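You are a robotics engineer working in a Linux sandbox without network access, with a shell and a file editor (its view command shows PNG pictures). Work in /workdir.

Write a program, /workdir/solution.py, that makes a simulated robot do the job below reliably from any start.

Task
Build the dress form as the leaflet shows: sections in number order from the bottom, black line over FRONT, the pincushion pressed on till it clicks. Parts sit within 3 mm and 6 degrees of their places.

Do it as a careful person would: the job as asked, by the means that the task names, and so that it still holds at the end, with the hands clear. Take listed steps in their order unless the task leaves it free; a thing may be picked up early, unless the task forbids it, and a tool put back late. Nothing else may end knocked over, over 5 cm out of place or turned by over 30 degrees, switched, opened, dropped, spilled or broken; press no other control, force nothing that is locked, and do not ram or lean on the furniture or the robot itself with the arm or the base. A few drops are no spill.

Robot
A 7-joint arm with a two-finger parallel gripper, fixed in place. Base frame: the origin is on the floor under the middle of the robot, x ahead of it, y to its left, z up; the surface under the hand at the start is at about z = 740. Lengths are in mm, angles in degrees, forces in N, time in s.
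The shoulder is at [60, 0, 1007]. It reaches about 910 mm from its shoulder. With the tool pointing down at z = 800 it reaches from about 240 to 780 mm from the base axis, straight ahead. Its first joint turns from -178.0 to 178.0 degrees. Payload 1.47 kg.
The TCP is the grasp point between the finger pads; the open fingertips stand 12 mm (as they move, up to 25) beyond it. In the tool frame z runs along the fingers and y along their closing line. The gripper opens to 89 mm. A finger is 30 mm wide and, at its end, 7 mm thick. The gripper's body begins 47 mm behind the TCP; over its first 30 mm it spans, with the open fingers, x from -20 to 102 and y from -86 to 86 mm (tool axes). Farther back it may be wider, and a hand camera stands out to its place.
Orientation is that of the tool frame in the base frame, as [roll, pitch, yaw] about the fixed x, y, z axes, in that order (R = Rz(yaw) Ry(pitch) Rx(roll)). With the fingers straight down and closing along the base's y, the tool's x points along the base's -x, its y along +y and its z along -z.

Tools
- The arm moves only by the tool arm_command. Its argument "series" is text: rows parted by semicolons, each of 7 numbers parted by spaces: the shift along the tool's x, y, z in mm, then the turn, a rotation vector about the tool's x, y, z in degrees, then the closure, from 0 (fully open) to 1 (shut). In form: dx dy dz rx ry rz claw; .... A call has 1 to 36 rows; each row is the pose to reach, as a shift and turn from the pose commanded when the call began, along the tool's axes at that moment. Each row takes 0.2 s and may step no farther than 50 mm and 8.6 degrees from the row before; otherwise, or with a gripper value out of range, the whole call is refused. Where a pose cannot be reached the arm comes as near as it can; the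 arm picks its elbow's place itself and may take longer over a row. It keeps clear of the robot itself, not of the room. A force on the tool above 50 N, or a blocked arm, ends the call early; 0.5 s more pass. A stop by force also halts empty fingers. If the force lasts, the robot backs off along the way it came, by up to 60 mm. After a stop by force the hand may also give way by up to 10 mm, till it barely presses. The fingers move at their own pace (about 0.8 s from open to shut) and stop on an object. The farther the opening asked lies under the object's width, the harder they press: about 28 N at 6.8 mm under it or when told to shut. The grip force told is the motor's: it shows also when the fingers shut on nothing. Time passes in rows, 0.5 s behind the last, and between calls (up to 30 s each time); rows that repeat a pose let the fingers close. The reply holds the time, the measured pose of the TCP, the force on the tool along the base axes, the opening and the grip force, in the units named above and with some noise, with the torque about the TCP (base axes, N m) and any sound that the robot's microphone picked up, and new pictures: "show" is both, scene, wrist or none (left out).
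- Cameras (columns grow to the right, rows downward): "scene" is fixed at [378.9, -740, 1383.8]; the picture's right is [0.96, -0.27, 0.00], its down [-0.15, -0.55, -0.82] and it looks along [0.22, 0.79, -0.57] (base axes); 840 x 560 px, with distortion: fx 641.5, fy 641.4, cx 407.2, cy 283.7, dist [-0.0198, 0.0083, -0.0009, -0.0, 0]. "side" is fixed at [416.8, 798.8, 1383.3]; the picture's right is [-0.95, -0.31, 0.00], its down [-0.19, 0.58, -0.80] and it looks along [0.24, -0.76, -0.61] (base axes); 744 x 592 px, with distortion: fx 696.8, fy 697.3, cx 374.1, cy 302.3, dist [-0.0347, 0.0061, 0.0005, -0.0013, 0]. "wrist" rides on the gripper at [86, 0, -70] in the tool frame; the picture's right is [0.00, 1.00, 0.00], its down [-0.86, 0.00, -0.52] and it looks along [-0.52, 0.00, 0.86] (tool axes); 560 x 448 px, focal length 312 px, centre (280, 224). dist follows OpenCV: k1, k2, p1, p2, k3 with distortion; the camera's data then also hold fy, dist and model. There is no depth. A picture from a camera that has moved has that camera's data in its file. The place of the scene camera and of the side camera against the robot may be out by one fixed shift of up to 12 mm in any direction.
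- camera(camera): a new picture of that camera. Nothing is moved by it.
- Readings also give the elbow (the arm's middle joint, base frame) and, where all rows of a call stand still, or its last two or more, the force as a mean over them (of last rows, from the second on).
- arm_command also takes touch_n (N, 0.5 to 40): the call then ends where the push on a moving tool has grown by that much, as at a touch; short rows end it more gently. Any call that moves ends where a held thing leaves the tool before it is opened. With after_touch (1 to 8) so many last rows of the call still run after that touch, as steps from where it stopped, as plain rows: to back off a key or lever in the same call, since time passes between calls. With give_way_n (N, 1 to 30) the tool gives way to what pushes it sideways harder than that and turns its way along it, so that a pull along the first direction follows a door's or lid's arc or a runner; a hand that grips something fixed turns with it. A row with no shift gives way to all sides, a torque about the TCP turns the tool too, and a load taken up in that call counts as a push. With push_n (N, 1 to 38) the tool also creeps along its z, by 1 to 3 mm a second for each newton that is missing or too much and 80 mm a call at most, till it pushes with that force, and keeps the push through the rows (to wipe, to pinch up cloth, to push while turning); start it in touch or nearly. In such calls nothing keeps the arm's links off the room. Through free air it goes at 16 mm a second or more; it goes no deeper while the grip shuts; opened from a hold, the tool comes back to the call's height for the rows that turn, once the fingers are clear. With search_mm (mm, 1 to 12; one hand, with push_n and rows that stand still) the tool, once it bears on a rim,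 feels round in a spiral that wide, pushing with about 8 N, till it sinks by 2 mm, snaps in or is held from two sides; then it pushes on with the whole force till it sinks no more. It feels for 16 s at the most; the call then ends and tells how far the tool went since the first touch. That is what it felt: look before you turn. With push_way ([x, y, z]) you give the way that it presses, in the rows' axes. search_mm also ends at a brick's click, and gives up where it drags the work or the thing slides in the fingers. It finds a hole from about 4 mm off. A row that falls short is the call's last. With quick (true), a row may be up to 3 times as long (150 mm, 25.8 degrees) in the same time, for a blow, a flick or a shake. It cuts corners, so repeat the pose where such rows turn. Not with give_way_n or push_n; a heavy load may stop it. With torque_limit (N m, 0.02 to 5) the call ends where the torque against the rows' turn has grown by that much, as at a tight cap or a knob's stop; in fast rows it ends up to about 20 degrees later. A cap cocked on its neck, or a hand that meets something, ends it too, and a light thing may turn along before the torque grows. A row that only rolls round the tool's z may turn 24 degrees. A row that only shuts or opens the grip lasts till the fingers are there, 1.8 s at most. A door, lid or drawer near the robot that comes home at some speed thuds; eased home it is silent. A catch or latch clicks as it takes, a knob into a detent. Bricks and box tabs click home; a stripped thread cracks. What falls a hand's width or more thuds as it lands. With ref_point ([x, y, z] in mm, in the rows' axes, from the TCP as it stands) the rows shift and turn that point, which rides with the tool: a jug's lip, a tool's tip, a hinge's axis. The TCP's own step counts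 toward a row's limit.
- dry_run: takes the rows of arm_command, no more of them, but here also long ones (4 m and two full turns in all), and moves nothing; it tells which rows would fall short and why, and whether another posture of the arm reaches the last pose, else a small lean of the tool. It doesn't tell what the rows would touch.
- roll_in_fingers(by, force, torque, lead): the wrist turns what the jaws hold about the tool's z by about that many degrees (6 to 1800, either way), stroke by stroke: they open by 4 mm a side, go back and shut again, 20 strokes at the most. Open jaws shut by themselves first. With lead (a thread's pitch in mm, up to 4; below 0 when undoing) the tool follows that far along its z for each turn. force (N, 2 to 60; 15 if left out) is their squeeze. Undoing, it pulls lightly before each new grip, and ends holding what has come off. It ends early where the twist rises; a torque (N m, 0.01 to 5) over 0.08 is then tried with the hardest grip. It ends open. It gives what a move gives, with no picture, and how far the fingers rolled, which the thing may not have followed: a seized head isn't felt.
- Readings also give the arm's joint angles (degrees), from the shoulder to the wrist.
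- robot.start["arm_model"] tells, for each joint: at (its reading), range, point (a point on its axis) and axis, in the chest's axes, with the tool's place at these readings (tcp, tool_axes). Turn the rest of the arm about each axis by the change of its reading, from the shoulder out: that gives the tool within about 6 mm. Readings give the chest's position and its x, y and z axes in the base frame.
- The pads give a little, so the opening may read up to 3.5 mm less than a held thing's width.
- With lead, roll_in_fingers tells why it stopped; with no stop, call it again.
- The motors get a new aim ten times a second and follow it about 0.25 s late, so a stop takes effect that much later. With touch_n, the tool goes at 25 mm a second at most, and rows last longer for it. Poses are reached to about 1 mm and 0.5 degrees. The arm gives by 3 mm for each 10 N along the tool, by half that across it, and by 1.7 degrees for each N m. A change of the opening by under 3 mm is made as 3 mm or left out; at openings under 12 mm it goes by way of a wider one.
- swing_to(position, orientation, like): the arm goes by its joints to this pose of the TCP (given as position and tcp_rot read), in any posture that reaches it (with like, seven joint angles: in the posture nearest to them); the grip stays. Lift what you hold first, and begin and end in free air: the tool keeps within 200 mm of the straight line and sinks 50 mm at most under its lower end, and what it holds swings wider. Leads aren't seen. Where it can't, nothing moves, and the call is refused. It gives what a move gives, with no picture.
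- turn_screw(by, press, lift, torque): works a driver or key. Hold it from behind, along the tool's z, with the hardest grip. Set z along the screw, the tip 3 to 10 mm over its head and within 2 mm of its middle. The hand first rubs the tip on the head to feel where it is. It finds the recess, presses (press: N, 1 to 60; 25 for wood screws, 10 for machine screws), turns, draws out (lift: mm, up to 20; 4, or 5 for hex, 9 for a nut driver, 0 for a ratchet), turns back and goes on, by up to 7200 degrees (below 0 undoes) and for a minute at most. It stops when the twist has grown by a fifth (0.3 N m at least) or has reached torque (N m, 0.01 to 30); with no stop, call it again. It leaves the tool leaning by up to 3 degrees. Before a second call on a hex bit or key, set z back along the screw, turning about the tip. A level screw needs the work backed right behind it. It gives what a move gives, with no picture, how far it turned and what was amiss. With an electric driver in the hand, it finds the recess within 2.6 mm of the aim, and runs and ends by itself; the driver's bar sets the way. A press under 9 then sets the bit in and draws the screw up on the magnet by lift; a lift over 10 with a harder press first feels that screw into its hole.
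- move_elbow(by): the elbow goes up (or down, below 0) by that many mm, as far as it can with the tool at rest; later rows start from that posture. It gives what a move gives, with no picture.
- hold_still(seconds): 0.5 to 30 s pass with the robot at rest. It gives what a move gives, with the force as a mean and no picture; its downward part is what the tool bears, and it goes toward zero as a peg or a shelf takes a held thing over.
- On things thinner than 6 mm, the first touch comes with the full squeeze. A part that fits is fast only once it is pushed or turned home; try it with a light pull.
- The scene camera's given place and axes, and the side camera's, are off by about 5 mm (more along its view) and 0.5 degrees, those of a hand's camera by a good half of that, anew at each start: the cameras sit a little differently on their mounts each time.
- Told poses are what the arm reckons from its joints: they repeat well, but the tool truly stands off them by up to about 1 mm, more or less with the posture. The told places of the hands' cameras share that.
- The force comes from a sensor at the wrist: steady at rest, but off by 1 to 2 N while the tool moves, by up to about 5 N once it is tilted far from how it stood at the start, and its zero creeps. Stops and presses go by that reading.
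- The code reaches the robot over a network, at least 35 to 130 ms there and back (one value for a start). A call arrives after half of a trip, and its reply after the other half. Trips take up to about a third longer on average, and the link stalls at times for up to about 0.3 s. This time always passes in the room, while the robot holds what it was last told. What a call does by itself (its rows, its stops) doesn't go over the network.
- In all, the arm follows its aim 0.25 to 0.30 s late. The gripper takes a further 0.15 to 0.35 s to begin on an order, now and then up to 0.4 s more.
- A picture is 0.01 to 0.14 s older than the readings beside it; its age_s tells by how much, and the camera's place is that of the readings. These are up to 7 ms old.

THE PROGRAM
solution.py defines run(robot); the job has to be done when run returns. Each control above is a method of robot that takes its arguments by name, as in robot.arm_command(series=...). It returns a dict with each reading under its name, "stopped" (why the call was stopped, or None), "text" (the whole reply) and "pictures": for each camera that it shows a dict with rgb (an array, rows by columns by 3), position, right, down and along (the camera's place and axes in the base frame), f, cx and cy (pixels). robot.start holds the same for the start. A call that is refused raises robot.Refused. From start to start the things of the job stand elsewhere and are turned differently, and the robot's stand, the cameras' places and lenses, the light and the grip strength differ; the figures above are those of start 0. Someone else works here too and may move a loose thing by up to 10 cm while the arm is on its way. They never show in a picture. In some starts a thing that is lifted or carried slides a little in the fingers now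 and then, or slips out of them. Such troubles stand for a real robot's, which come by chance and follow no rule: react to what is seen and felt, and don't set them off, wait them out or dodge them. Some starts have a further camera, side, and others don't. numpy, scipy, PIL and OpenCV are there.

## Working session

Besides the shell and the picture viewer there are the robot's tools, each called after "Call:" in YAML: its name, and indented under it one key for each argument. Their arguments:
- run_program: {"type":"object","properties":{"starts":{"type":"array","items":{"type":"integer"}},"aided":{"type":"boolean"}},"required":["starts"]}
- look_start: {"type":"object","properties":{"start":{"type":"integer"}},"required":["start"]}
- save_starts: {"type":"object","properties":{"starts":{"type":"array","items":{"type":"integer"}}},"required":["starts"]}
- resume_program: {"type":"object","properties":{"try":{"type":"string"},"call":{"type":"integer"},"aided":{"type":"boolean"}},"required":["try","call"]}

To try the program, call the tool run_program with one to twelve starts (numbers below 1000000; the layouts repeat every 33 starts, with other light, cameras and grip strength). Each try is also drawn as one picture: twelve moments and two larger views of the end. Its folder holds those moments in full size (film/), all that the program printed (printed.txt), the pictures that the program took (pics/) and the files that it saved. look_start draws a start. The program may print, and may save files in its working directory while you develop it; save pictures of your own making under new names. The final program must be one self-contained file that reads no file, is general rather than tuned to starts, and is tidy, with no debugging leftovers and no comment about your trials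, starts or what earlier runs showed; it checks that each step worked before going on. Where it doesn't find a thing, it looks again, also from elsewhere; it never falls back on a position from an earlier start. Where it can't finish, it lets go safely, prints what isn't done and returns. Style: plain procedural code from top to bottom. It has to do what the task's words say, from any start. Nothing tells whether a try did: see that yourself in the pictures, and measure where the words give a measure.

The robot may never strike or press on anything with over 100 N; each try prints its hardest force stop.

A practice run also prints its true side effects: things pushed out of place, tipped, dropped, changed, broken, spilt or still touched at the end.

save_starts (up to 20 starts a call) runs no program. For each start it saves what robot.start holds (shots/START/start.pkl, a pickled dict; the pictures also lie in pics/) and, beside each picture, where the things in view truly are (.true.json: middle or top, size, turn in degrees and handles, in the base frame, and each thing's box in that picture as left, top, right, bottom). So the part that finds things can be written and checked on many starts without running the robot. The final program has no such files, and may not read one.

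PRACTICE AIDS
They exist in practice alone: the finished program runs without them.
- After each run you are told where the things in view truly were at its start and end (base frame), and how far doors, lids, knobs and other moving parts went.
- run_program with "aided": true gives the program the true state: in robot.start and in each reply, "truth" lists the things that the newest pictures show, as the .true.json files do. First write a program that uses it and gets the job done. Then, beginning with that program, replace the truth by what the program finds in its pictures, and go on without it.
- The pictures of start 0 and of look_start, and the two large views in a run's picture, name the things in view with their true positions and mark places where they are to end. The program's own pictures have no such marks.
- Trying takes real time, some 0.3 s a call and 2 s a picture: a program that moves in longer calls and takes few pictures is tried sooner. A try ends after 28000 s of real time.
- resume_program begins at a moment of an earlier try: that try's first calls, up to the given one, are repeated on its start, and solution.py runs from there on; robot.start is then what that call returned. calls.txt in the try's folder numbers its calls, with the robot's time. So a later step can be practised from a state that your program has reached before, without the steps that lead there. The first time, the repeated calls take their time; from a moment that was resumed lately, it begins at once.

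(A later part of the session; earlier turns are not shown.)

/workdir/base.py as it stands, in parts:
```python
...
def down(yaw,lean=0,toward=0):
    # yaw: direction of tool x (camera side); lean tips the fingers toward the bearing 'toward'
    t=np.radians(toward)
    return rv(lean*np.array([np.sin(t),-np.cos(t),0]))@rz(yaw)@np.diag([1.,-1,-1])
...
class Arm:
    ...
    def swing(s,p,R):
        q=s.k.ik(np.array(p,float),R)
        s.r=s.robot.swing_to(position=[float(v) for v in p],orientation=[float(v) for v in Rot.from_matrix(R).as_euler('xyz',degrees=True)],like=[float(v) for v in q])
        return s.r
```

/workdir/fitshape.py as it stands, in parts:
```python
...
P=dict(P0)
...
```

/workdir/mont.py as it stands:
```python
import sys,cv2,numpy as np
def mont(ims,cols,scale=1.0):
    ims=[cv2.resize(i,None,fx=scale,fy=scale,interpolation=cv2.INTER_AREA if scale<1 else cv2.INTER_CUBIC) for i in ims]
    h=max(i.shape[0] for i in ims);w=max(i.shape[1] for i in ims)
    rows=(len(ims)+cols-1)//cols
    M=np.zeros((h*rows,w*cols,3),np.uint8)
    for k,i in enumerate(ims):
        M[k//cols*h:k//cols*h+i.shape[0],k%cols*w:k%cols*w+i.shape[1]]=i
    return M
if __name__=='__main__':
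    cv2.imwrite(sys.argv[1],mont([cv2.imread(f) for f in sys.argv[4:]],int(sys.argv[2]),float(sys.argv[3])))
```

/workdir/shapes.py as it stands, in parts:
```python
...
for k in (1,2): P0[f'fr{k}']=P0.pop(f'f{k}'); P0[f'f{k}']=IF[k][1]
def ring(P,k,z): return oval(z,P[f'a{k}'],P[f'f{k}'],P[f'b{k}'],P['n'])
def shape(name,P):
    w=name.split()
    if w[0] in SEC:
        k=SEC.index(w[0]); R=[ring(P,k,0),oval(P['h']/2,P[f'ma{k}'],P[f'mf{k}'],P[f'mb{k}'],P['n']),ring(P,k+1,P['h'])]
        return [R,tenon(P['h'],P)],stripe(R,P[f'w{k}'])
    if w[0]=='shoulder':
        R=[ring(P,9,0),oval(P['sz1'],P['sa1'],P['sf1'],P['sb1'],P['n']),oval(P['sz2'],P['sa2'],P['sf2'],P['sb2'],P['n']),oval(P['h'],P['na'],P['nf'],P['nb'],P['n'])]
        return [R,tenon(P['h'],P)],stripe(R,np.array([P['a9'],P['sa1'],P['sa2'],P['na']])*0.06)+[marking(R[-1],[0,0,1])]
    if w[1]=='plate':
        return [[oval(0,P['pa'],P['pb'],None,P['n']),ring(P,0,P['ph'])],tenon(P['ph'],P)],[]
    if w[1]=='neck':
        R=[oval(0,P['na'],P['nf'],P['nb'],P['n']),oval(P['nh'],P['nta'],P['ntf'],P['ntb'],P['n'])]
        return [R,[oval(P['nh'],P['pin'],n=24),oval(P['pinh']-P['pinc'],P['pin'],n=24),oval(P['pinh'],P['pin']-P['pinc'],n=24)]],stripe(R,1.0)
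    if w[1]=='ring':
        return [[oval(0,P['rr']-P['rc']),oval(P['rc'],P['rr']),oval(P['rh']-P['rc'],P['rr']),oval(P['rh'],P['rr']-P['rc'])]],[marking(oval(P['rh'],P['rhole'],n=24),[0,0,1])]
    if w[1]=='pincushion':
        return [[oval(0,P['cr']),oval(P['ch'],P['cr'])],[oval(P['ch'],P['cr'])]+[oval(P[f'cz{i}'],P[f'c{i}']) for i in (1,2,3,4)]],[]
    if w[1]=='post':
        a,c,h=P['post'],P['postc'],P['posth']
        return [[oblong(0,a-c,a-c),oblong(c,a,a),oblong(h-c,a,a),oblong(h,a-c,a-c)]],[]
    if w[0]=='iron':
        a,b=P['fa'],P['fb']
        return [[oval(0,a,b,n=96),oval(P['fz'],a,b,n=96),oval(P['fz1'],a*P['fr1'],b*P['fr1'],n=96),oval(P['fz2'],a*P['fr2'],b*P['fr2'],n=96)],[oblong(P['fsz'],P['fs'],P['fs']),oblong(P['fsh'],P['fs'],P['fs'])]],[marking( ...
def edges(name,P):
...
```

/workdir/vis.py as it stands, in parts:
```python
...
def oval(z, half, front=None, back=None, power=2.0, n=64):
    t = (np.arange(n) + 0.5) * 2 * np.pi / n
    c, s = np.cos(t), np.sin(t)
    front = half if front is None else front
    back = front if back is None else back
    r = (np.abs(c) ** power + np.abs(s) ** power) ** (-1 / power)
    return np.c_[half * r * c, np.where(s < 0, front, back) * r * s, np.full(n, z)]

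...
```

View /workdir/v/a.png

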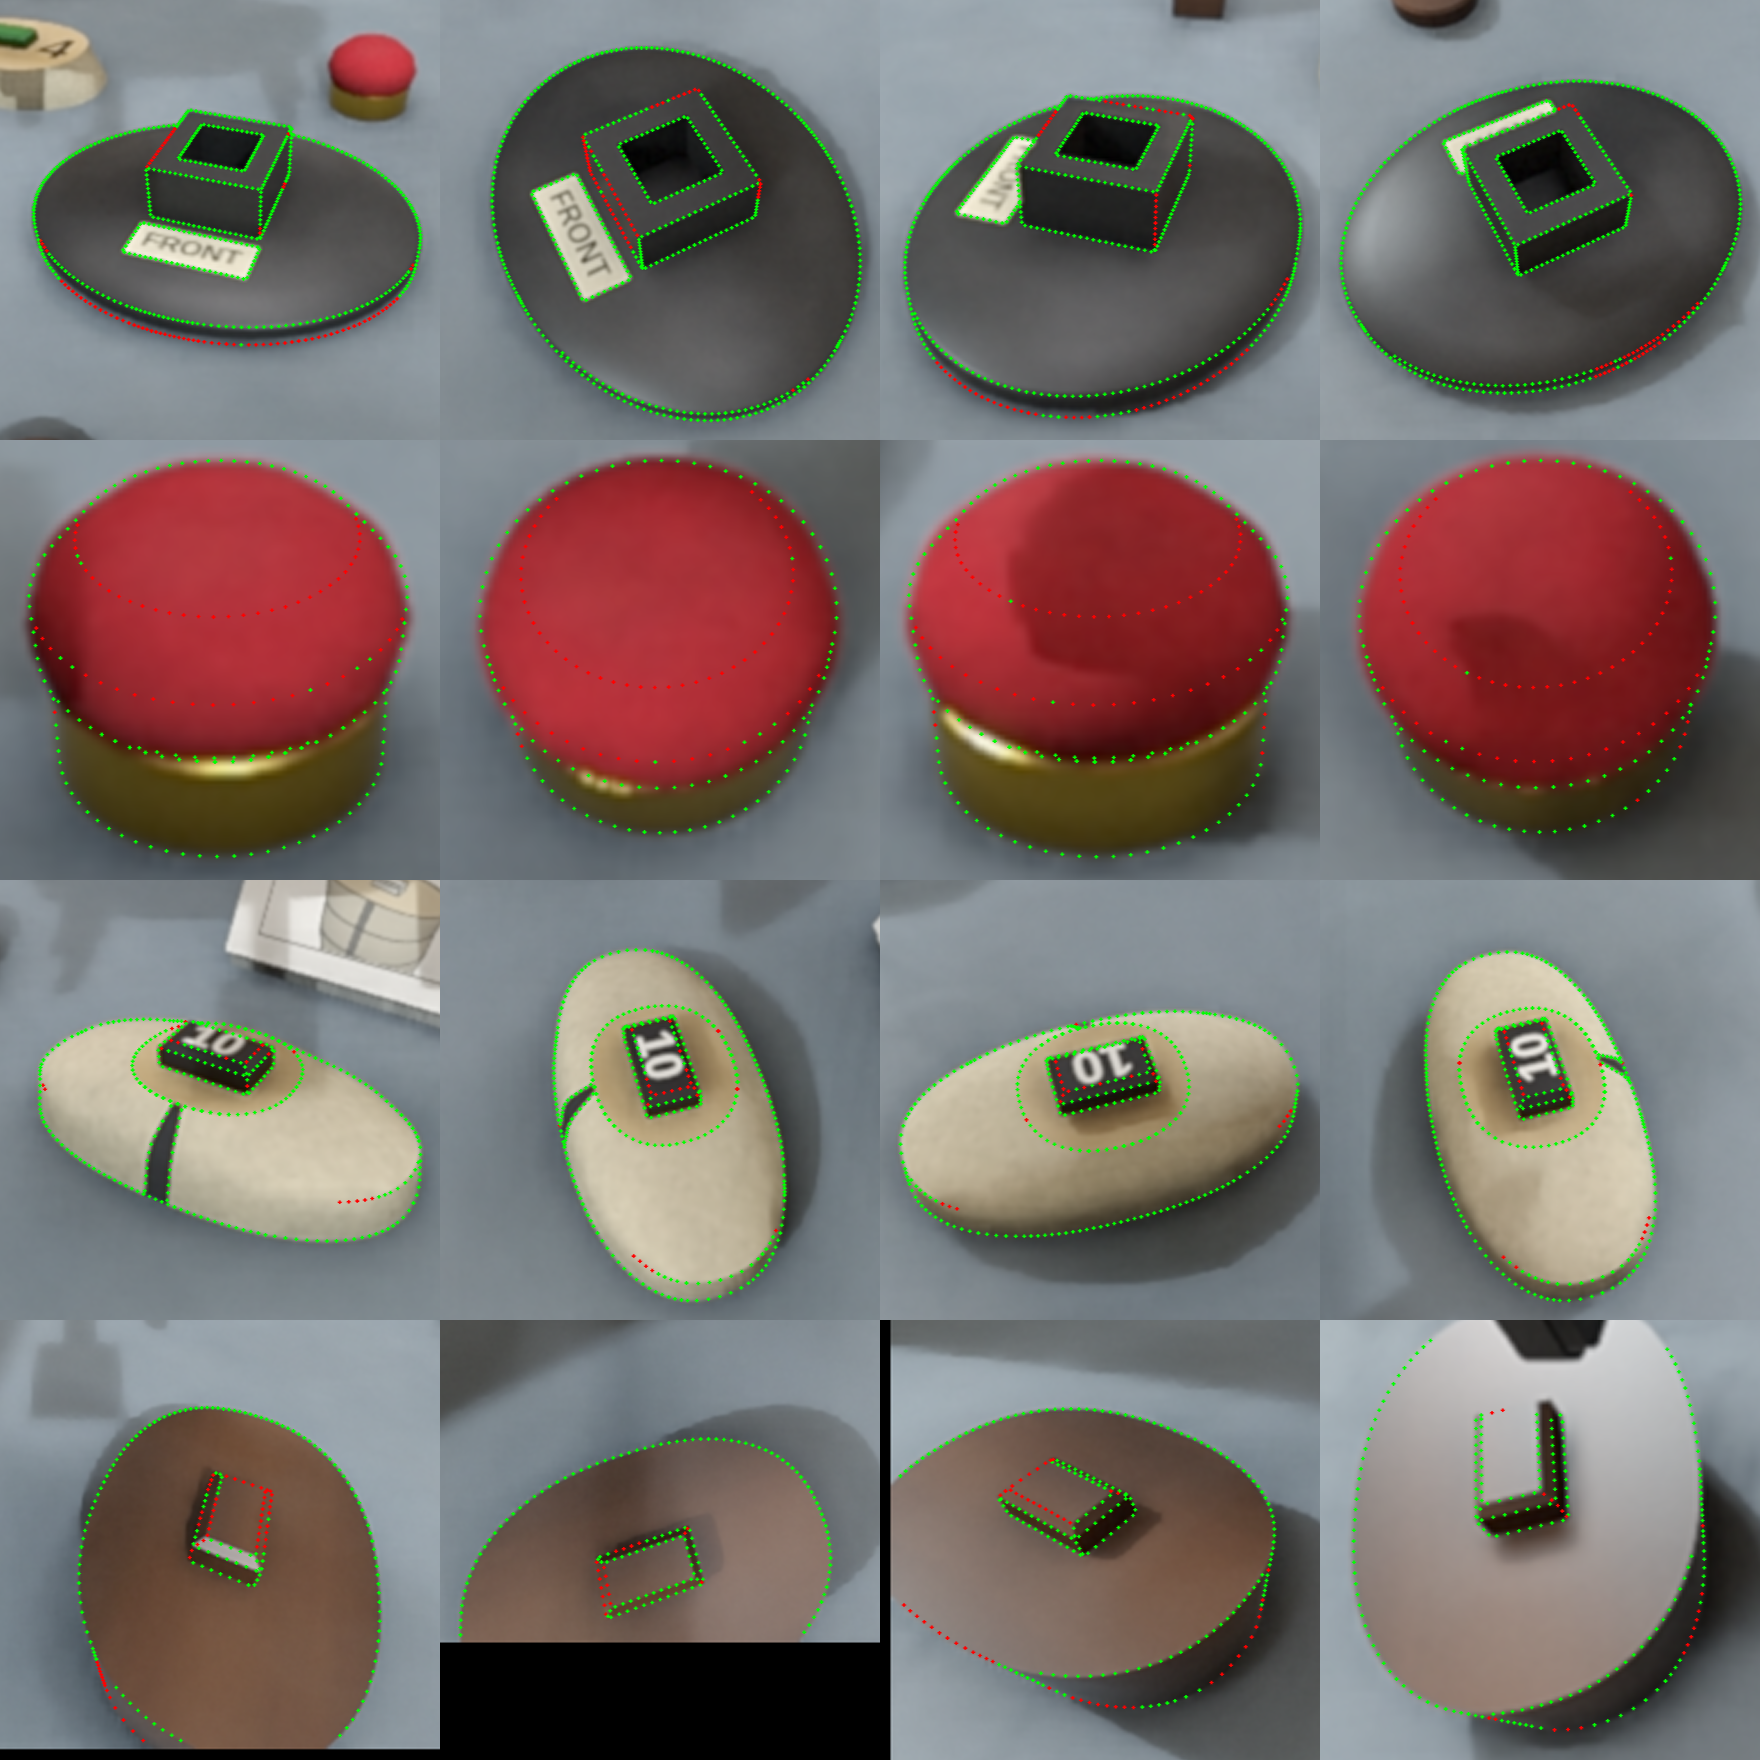

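```bash
cd /workdir; python3 - <<'E'
import json,re
s=open('shapes.py').read()
s=s.replace("[oval(0,P['pa'],P['pb'],None,P['n']),ring(P,0,P['ph'])]","[oval(0,P['pa'],P['pf'],P['pb'],P['n']),oval(P['ph'],P['pta'],P['ptf'],P['ptb'],P['n'])]")
s=s.replace("[oval(0,a,b,n=96),oval(P['fz'],a,b,n=96)","[oval(0,a-P['fc'],b-P['fc'],n=96),oval(P['fz0'],a,b,n=96),oval(P['fz'],a,b,n=96)")
s=s.replace("def ring(P","P0.update(pf=21,pta=39,ptf=25,ptb=25,fc=2,fz0=2.5)\ndef ring(P")
open('shapes.py','w').write(s)
E
python3 fitshape.py again >/dev/null;  python3 fitshape.py again | sed -n '5,9p'; python3 - <<'E'
import pickle,cv2
from mont import mont
I=pickle.load(open('/workdir/ims.pkl','rb'))
L=[]
for n in ['iron form foot','form plate','form post']: L+=[I[n][k] for k in (0,2,4,-1)]
cv2.imwrite('/workdir/v/a.png',mont(L,4,0.8))
E
```

```text
4 {'formfo': 0.26, 'neckri': 0.26, 'seatse': 0.22, 'redpi': 0.4, 'midrse': 0.24, 'bellse': 0.22, 'formpo': 0.22, 'chesse': 0.22, 'formpl': 0.23, 'bustse': 0.21, 'waisse': 0.26, 'hipse': 0.21, 'ribse': 0.24, 'shouse': 0.26, 'haunse': 0.24, 'formne': 0.22}
[-3.85 -0.63  3.76] [ 0.41 -0.18 -0.06]
[-2.79  0.19  3.91] [-0.45  0.03 -0.27]
view dev [0.101 0.103 0.123 0.014 0.014 0.02 ]
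{'ta': 9.93, 'tb': 5.45, 'th': 5.79, 'tc': 1.46, 'h': 16.83, 'n': 2.3, 'a0': 39.06, 'f0': 24.19, 'b0': 26.12, 'a1': 42.15, 'b1': 29.21, 'a2': 43.18, 'b2': 31.16, 'a3': 39.09, 'f3': 25.14, 'b3': 27.08, 'a4': 33.12, 'f4': 23.16, 'b4': 22.15, 'a5': 30.11, 'f5': 22.19, 'b5': 20.14, 'a6': 32.18, 'f6': 25.18, 'b6': 21.2, 'a7': 36.16, 'f7': 33.21, 'b7': 23.22, 'a8': 38.12, 'f8': 30.06, 'b8': 25.17, 'a9': 43.15, 'f9': 23.2, 'b9': 23.12, 'ma0': 40.5, 'mf0': 24.59, 'mb0': 27.59, 'w0': 2.47, 'ma1': 42.47, 'mf1': 25.65, 'mb1': 30.26, 'w1': 2.56, 'ma2': 41.87, 'mf2': 25.61, 'mb2': 27.95, 'w2': 2.47, 'ma3': 35.85, 'mf3': 23.94, 'mb3': 24.2, 'w3': 2.05, 'ma4': 31.01, 'mf4': 22.4, 'mb4': 20.7, 'w4': 1.8, 'ma5': 30.59, 'mf5': 23.35, 'mb5': 20.41, 'w5': 1.76, 'ma6': 34.04, 'mf6': 29.78, 'mb6': 22.03, 'w6': 2.11, 'ma7': 36.94, 'mf7': 32.18, 'mb7': 24.29, 'w7': 2.2, 'ma8': 40.95, 'mf8': 26.37, 'mb8': 24.33, 'w8': 2.44, 'pa': 33.82, 'pb': 20.0, 'ph': 19.83, 'sa1': 42.19, 'sf1': 21.16, 'sb1': 22.02, 'sz1': 8.16, 'sa2': 38.23, 'sf2': 19.69, 'sb2': 20.81, 'sz2': 10.98, 'na': 16.94, 'nf': 14.05, 'nb': 15.06, 'nta': 14.09, 'ntf': 14.12, 'ntb': 14.11, 'nh': 19.68, 'pin': 3.83, 'pinh': 37.56, 'pinc': 1.07, 'rr': 16.45, 'rh': 8.74, 'rc': 1.15, 'rhole': 4.22, 'cr': 15.67, 'ch': 11.21, 'c1': 16.53, 'cz1': 12.19, 'c2': 17.17, 'cz2': 17.7, 'c3': 13.34, 'cz3': 23.67, 'c4': 2.81, 'cz4': 26.25, 'post': 9.91, 'postc': 1.39, 'posth': 67.56, 'fa': 61.45, 'fb': 49.06, 'fz': 6.73, 'fz1': 11.28, 'fz2': 12.0, 'fs': 16.99, 'fsz': 11.95, 'fh': 10.05, 'fsh': 29.76, 'ly': -27.56, 'la': 18.28, 'lb': 6.78, 'lz': 12.4, 'fr1': 0.84, 'f1': 25.19, 'fr2': 0.65, 'f2': 26.15, 'pf': 19.8, 'pta': 38.96, 'ptf': 24.96, 'ptb': 25.0, 'fc': 2.68, 'fz0': 2.05}
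```

View /workdir/v/a.png

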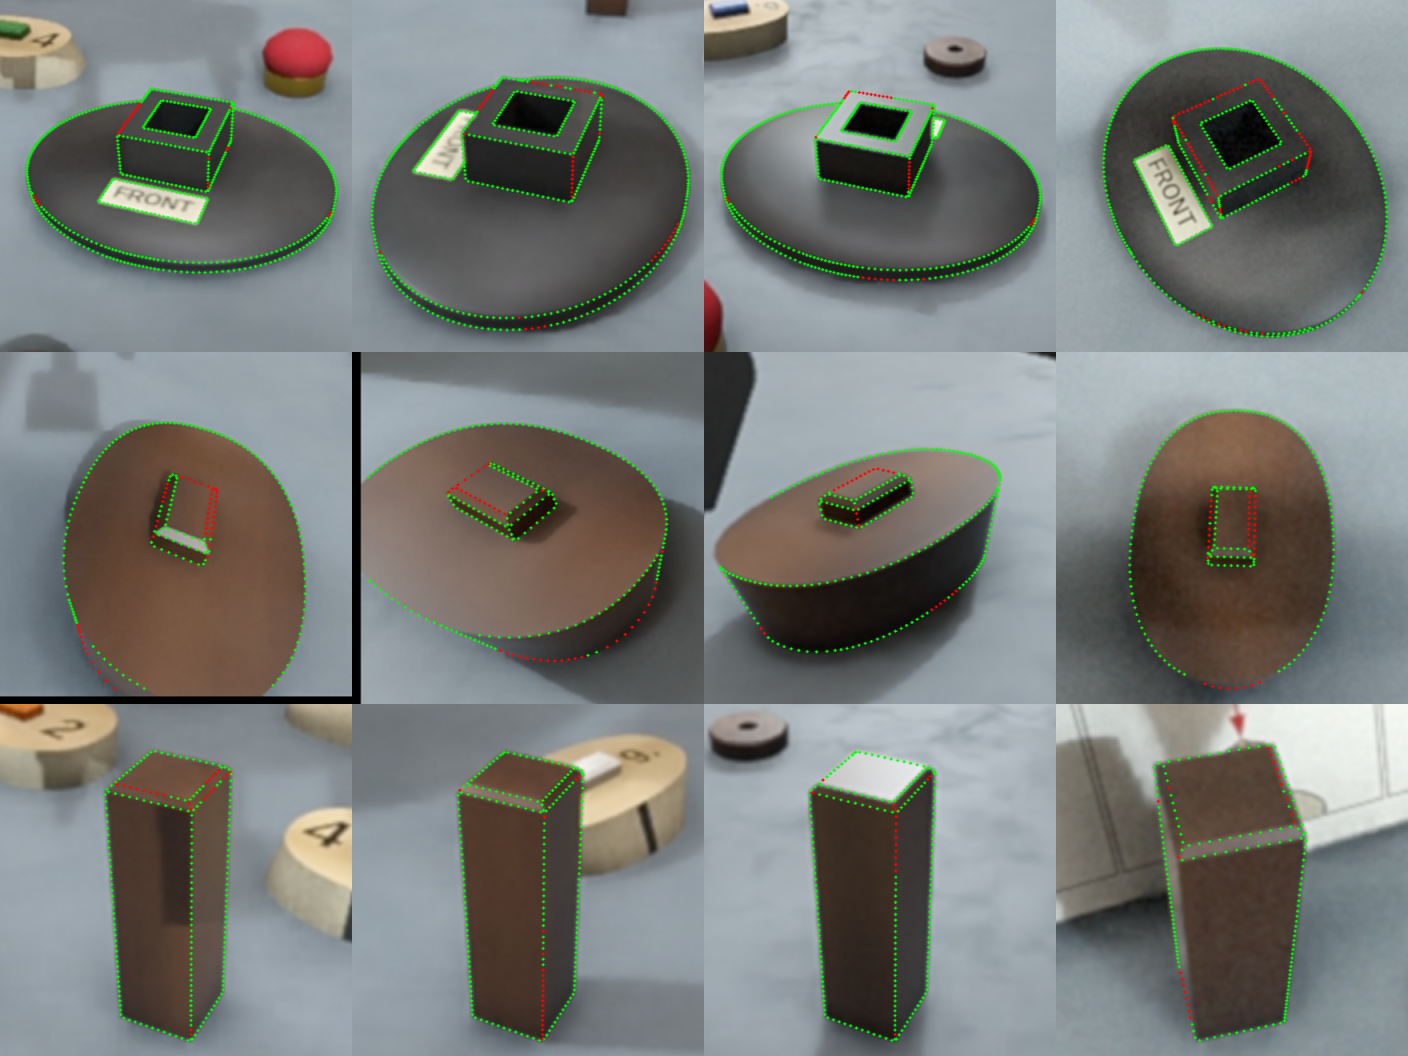

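```bash
cd /workdir; cat > ex4.py <<'E'
def run(robot):
    a=Arm(robot)
    T={t['name']:t for t in robot.start['truth']}
    log=[]
    def shot(tag,cam='wrist'):
        r=robot.camera(camera=cam); log.append((tag,a.r,r['pictures'][cam],r['truth']))
    for r,bs in ((330,(-42,-14,14,42)),(600,(30,10,-10,-30))):
        for b in bs:
            p=np.array([60+r*np.cos(np.radians(b)),r*np.sin(np.radians(b)),985]); a.swing(p,down(b,28,b)); a.r=robot.hold_still(seconds=0.5); shot('survey')
    c=np.array(T['iron form foot']['centre']); b=np.degrees(np.arctan2(c[1],c[0]-60))
    for dy,lean in ((-130,0),(-45,15),(0,-25),(45,15),(130,0)):
        R=down(b+dy,lean,b+dy+180); v=R@np.array([-0.52,0,0.86]); cam=c-v*230
        a.swing(cam-R@np.array([86,0,-70.]),R); a.r=robot.hold_still(seconds=0.5); shot('calib')
    st={k:v for k,v in robot.start.items()}
    pickle.dump((log,T,st),open('log.pkl','wb'))
E
cat base.py ex4.py > solution.py
```

```text
(no output)
```

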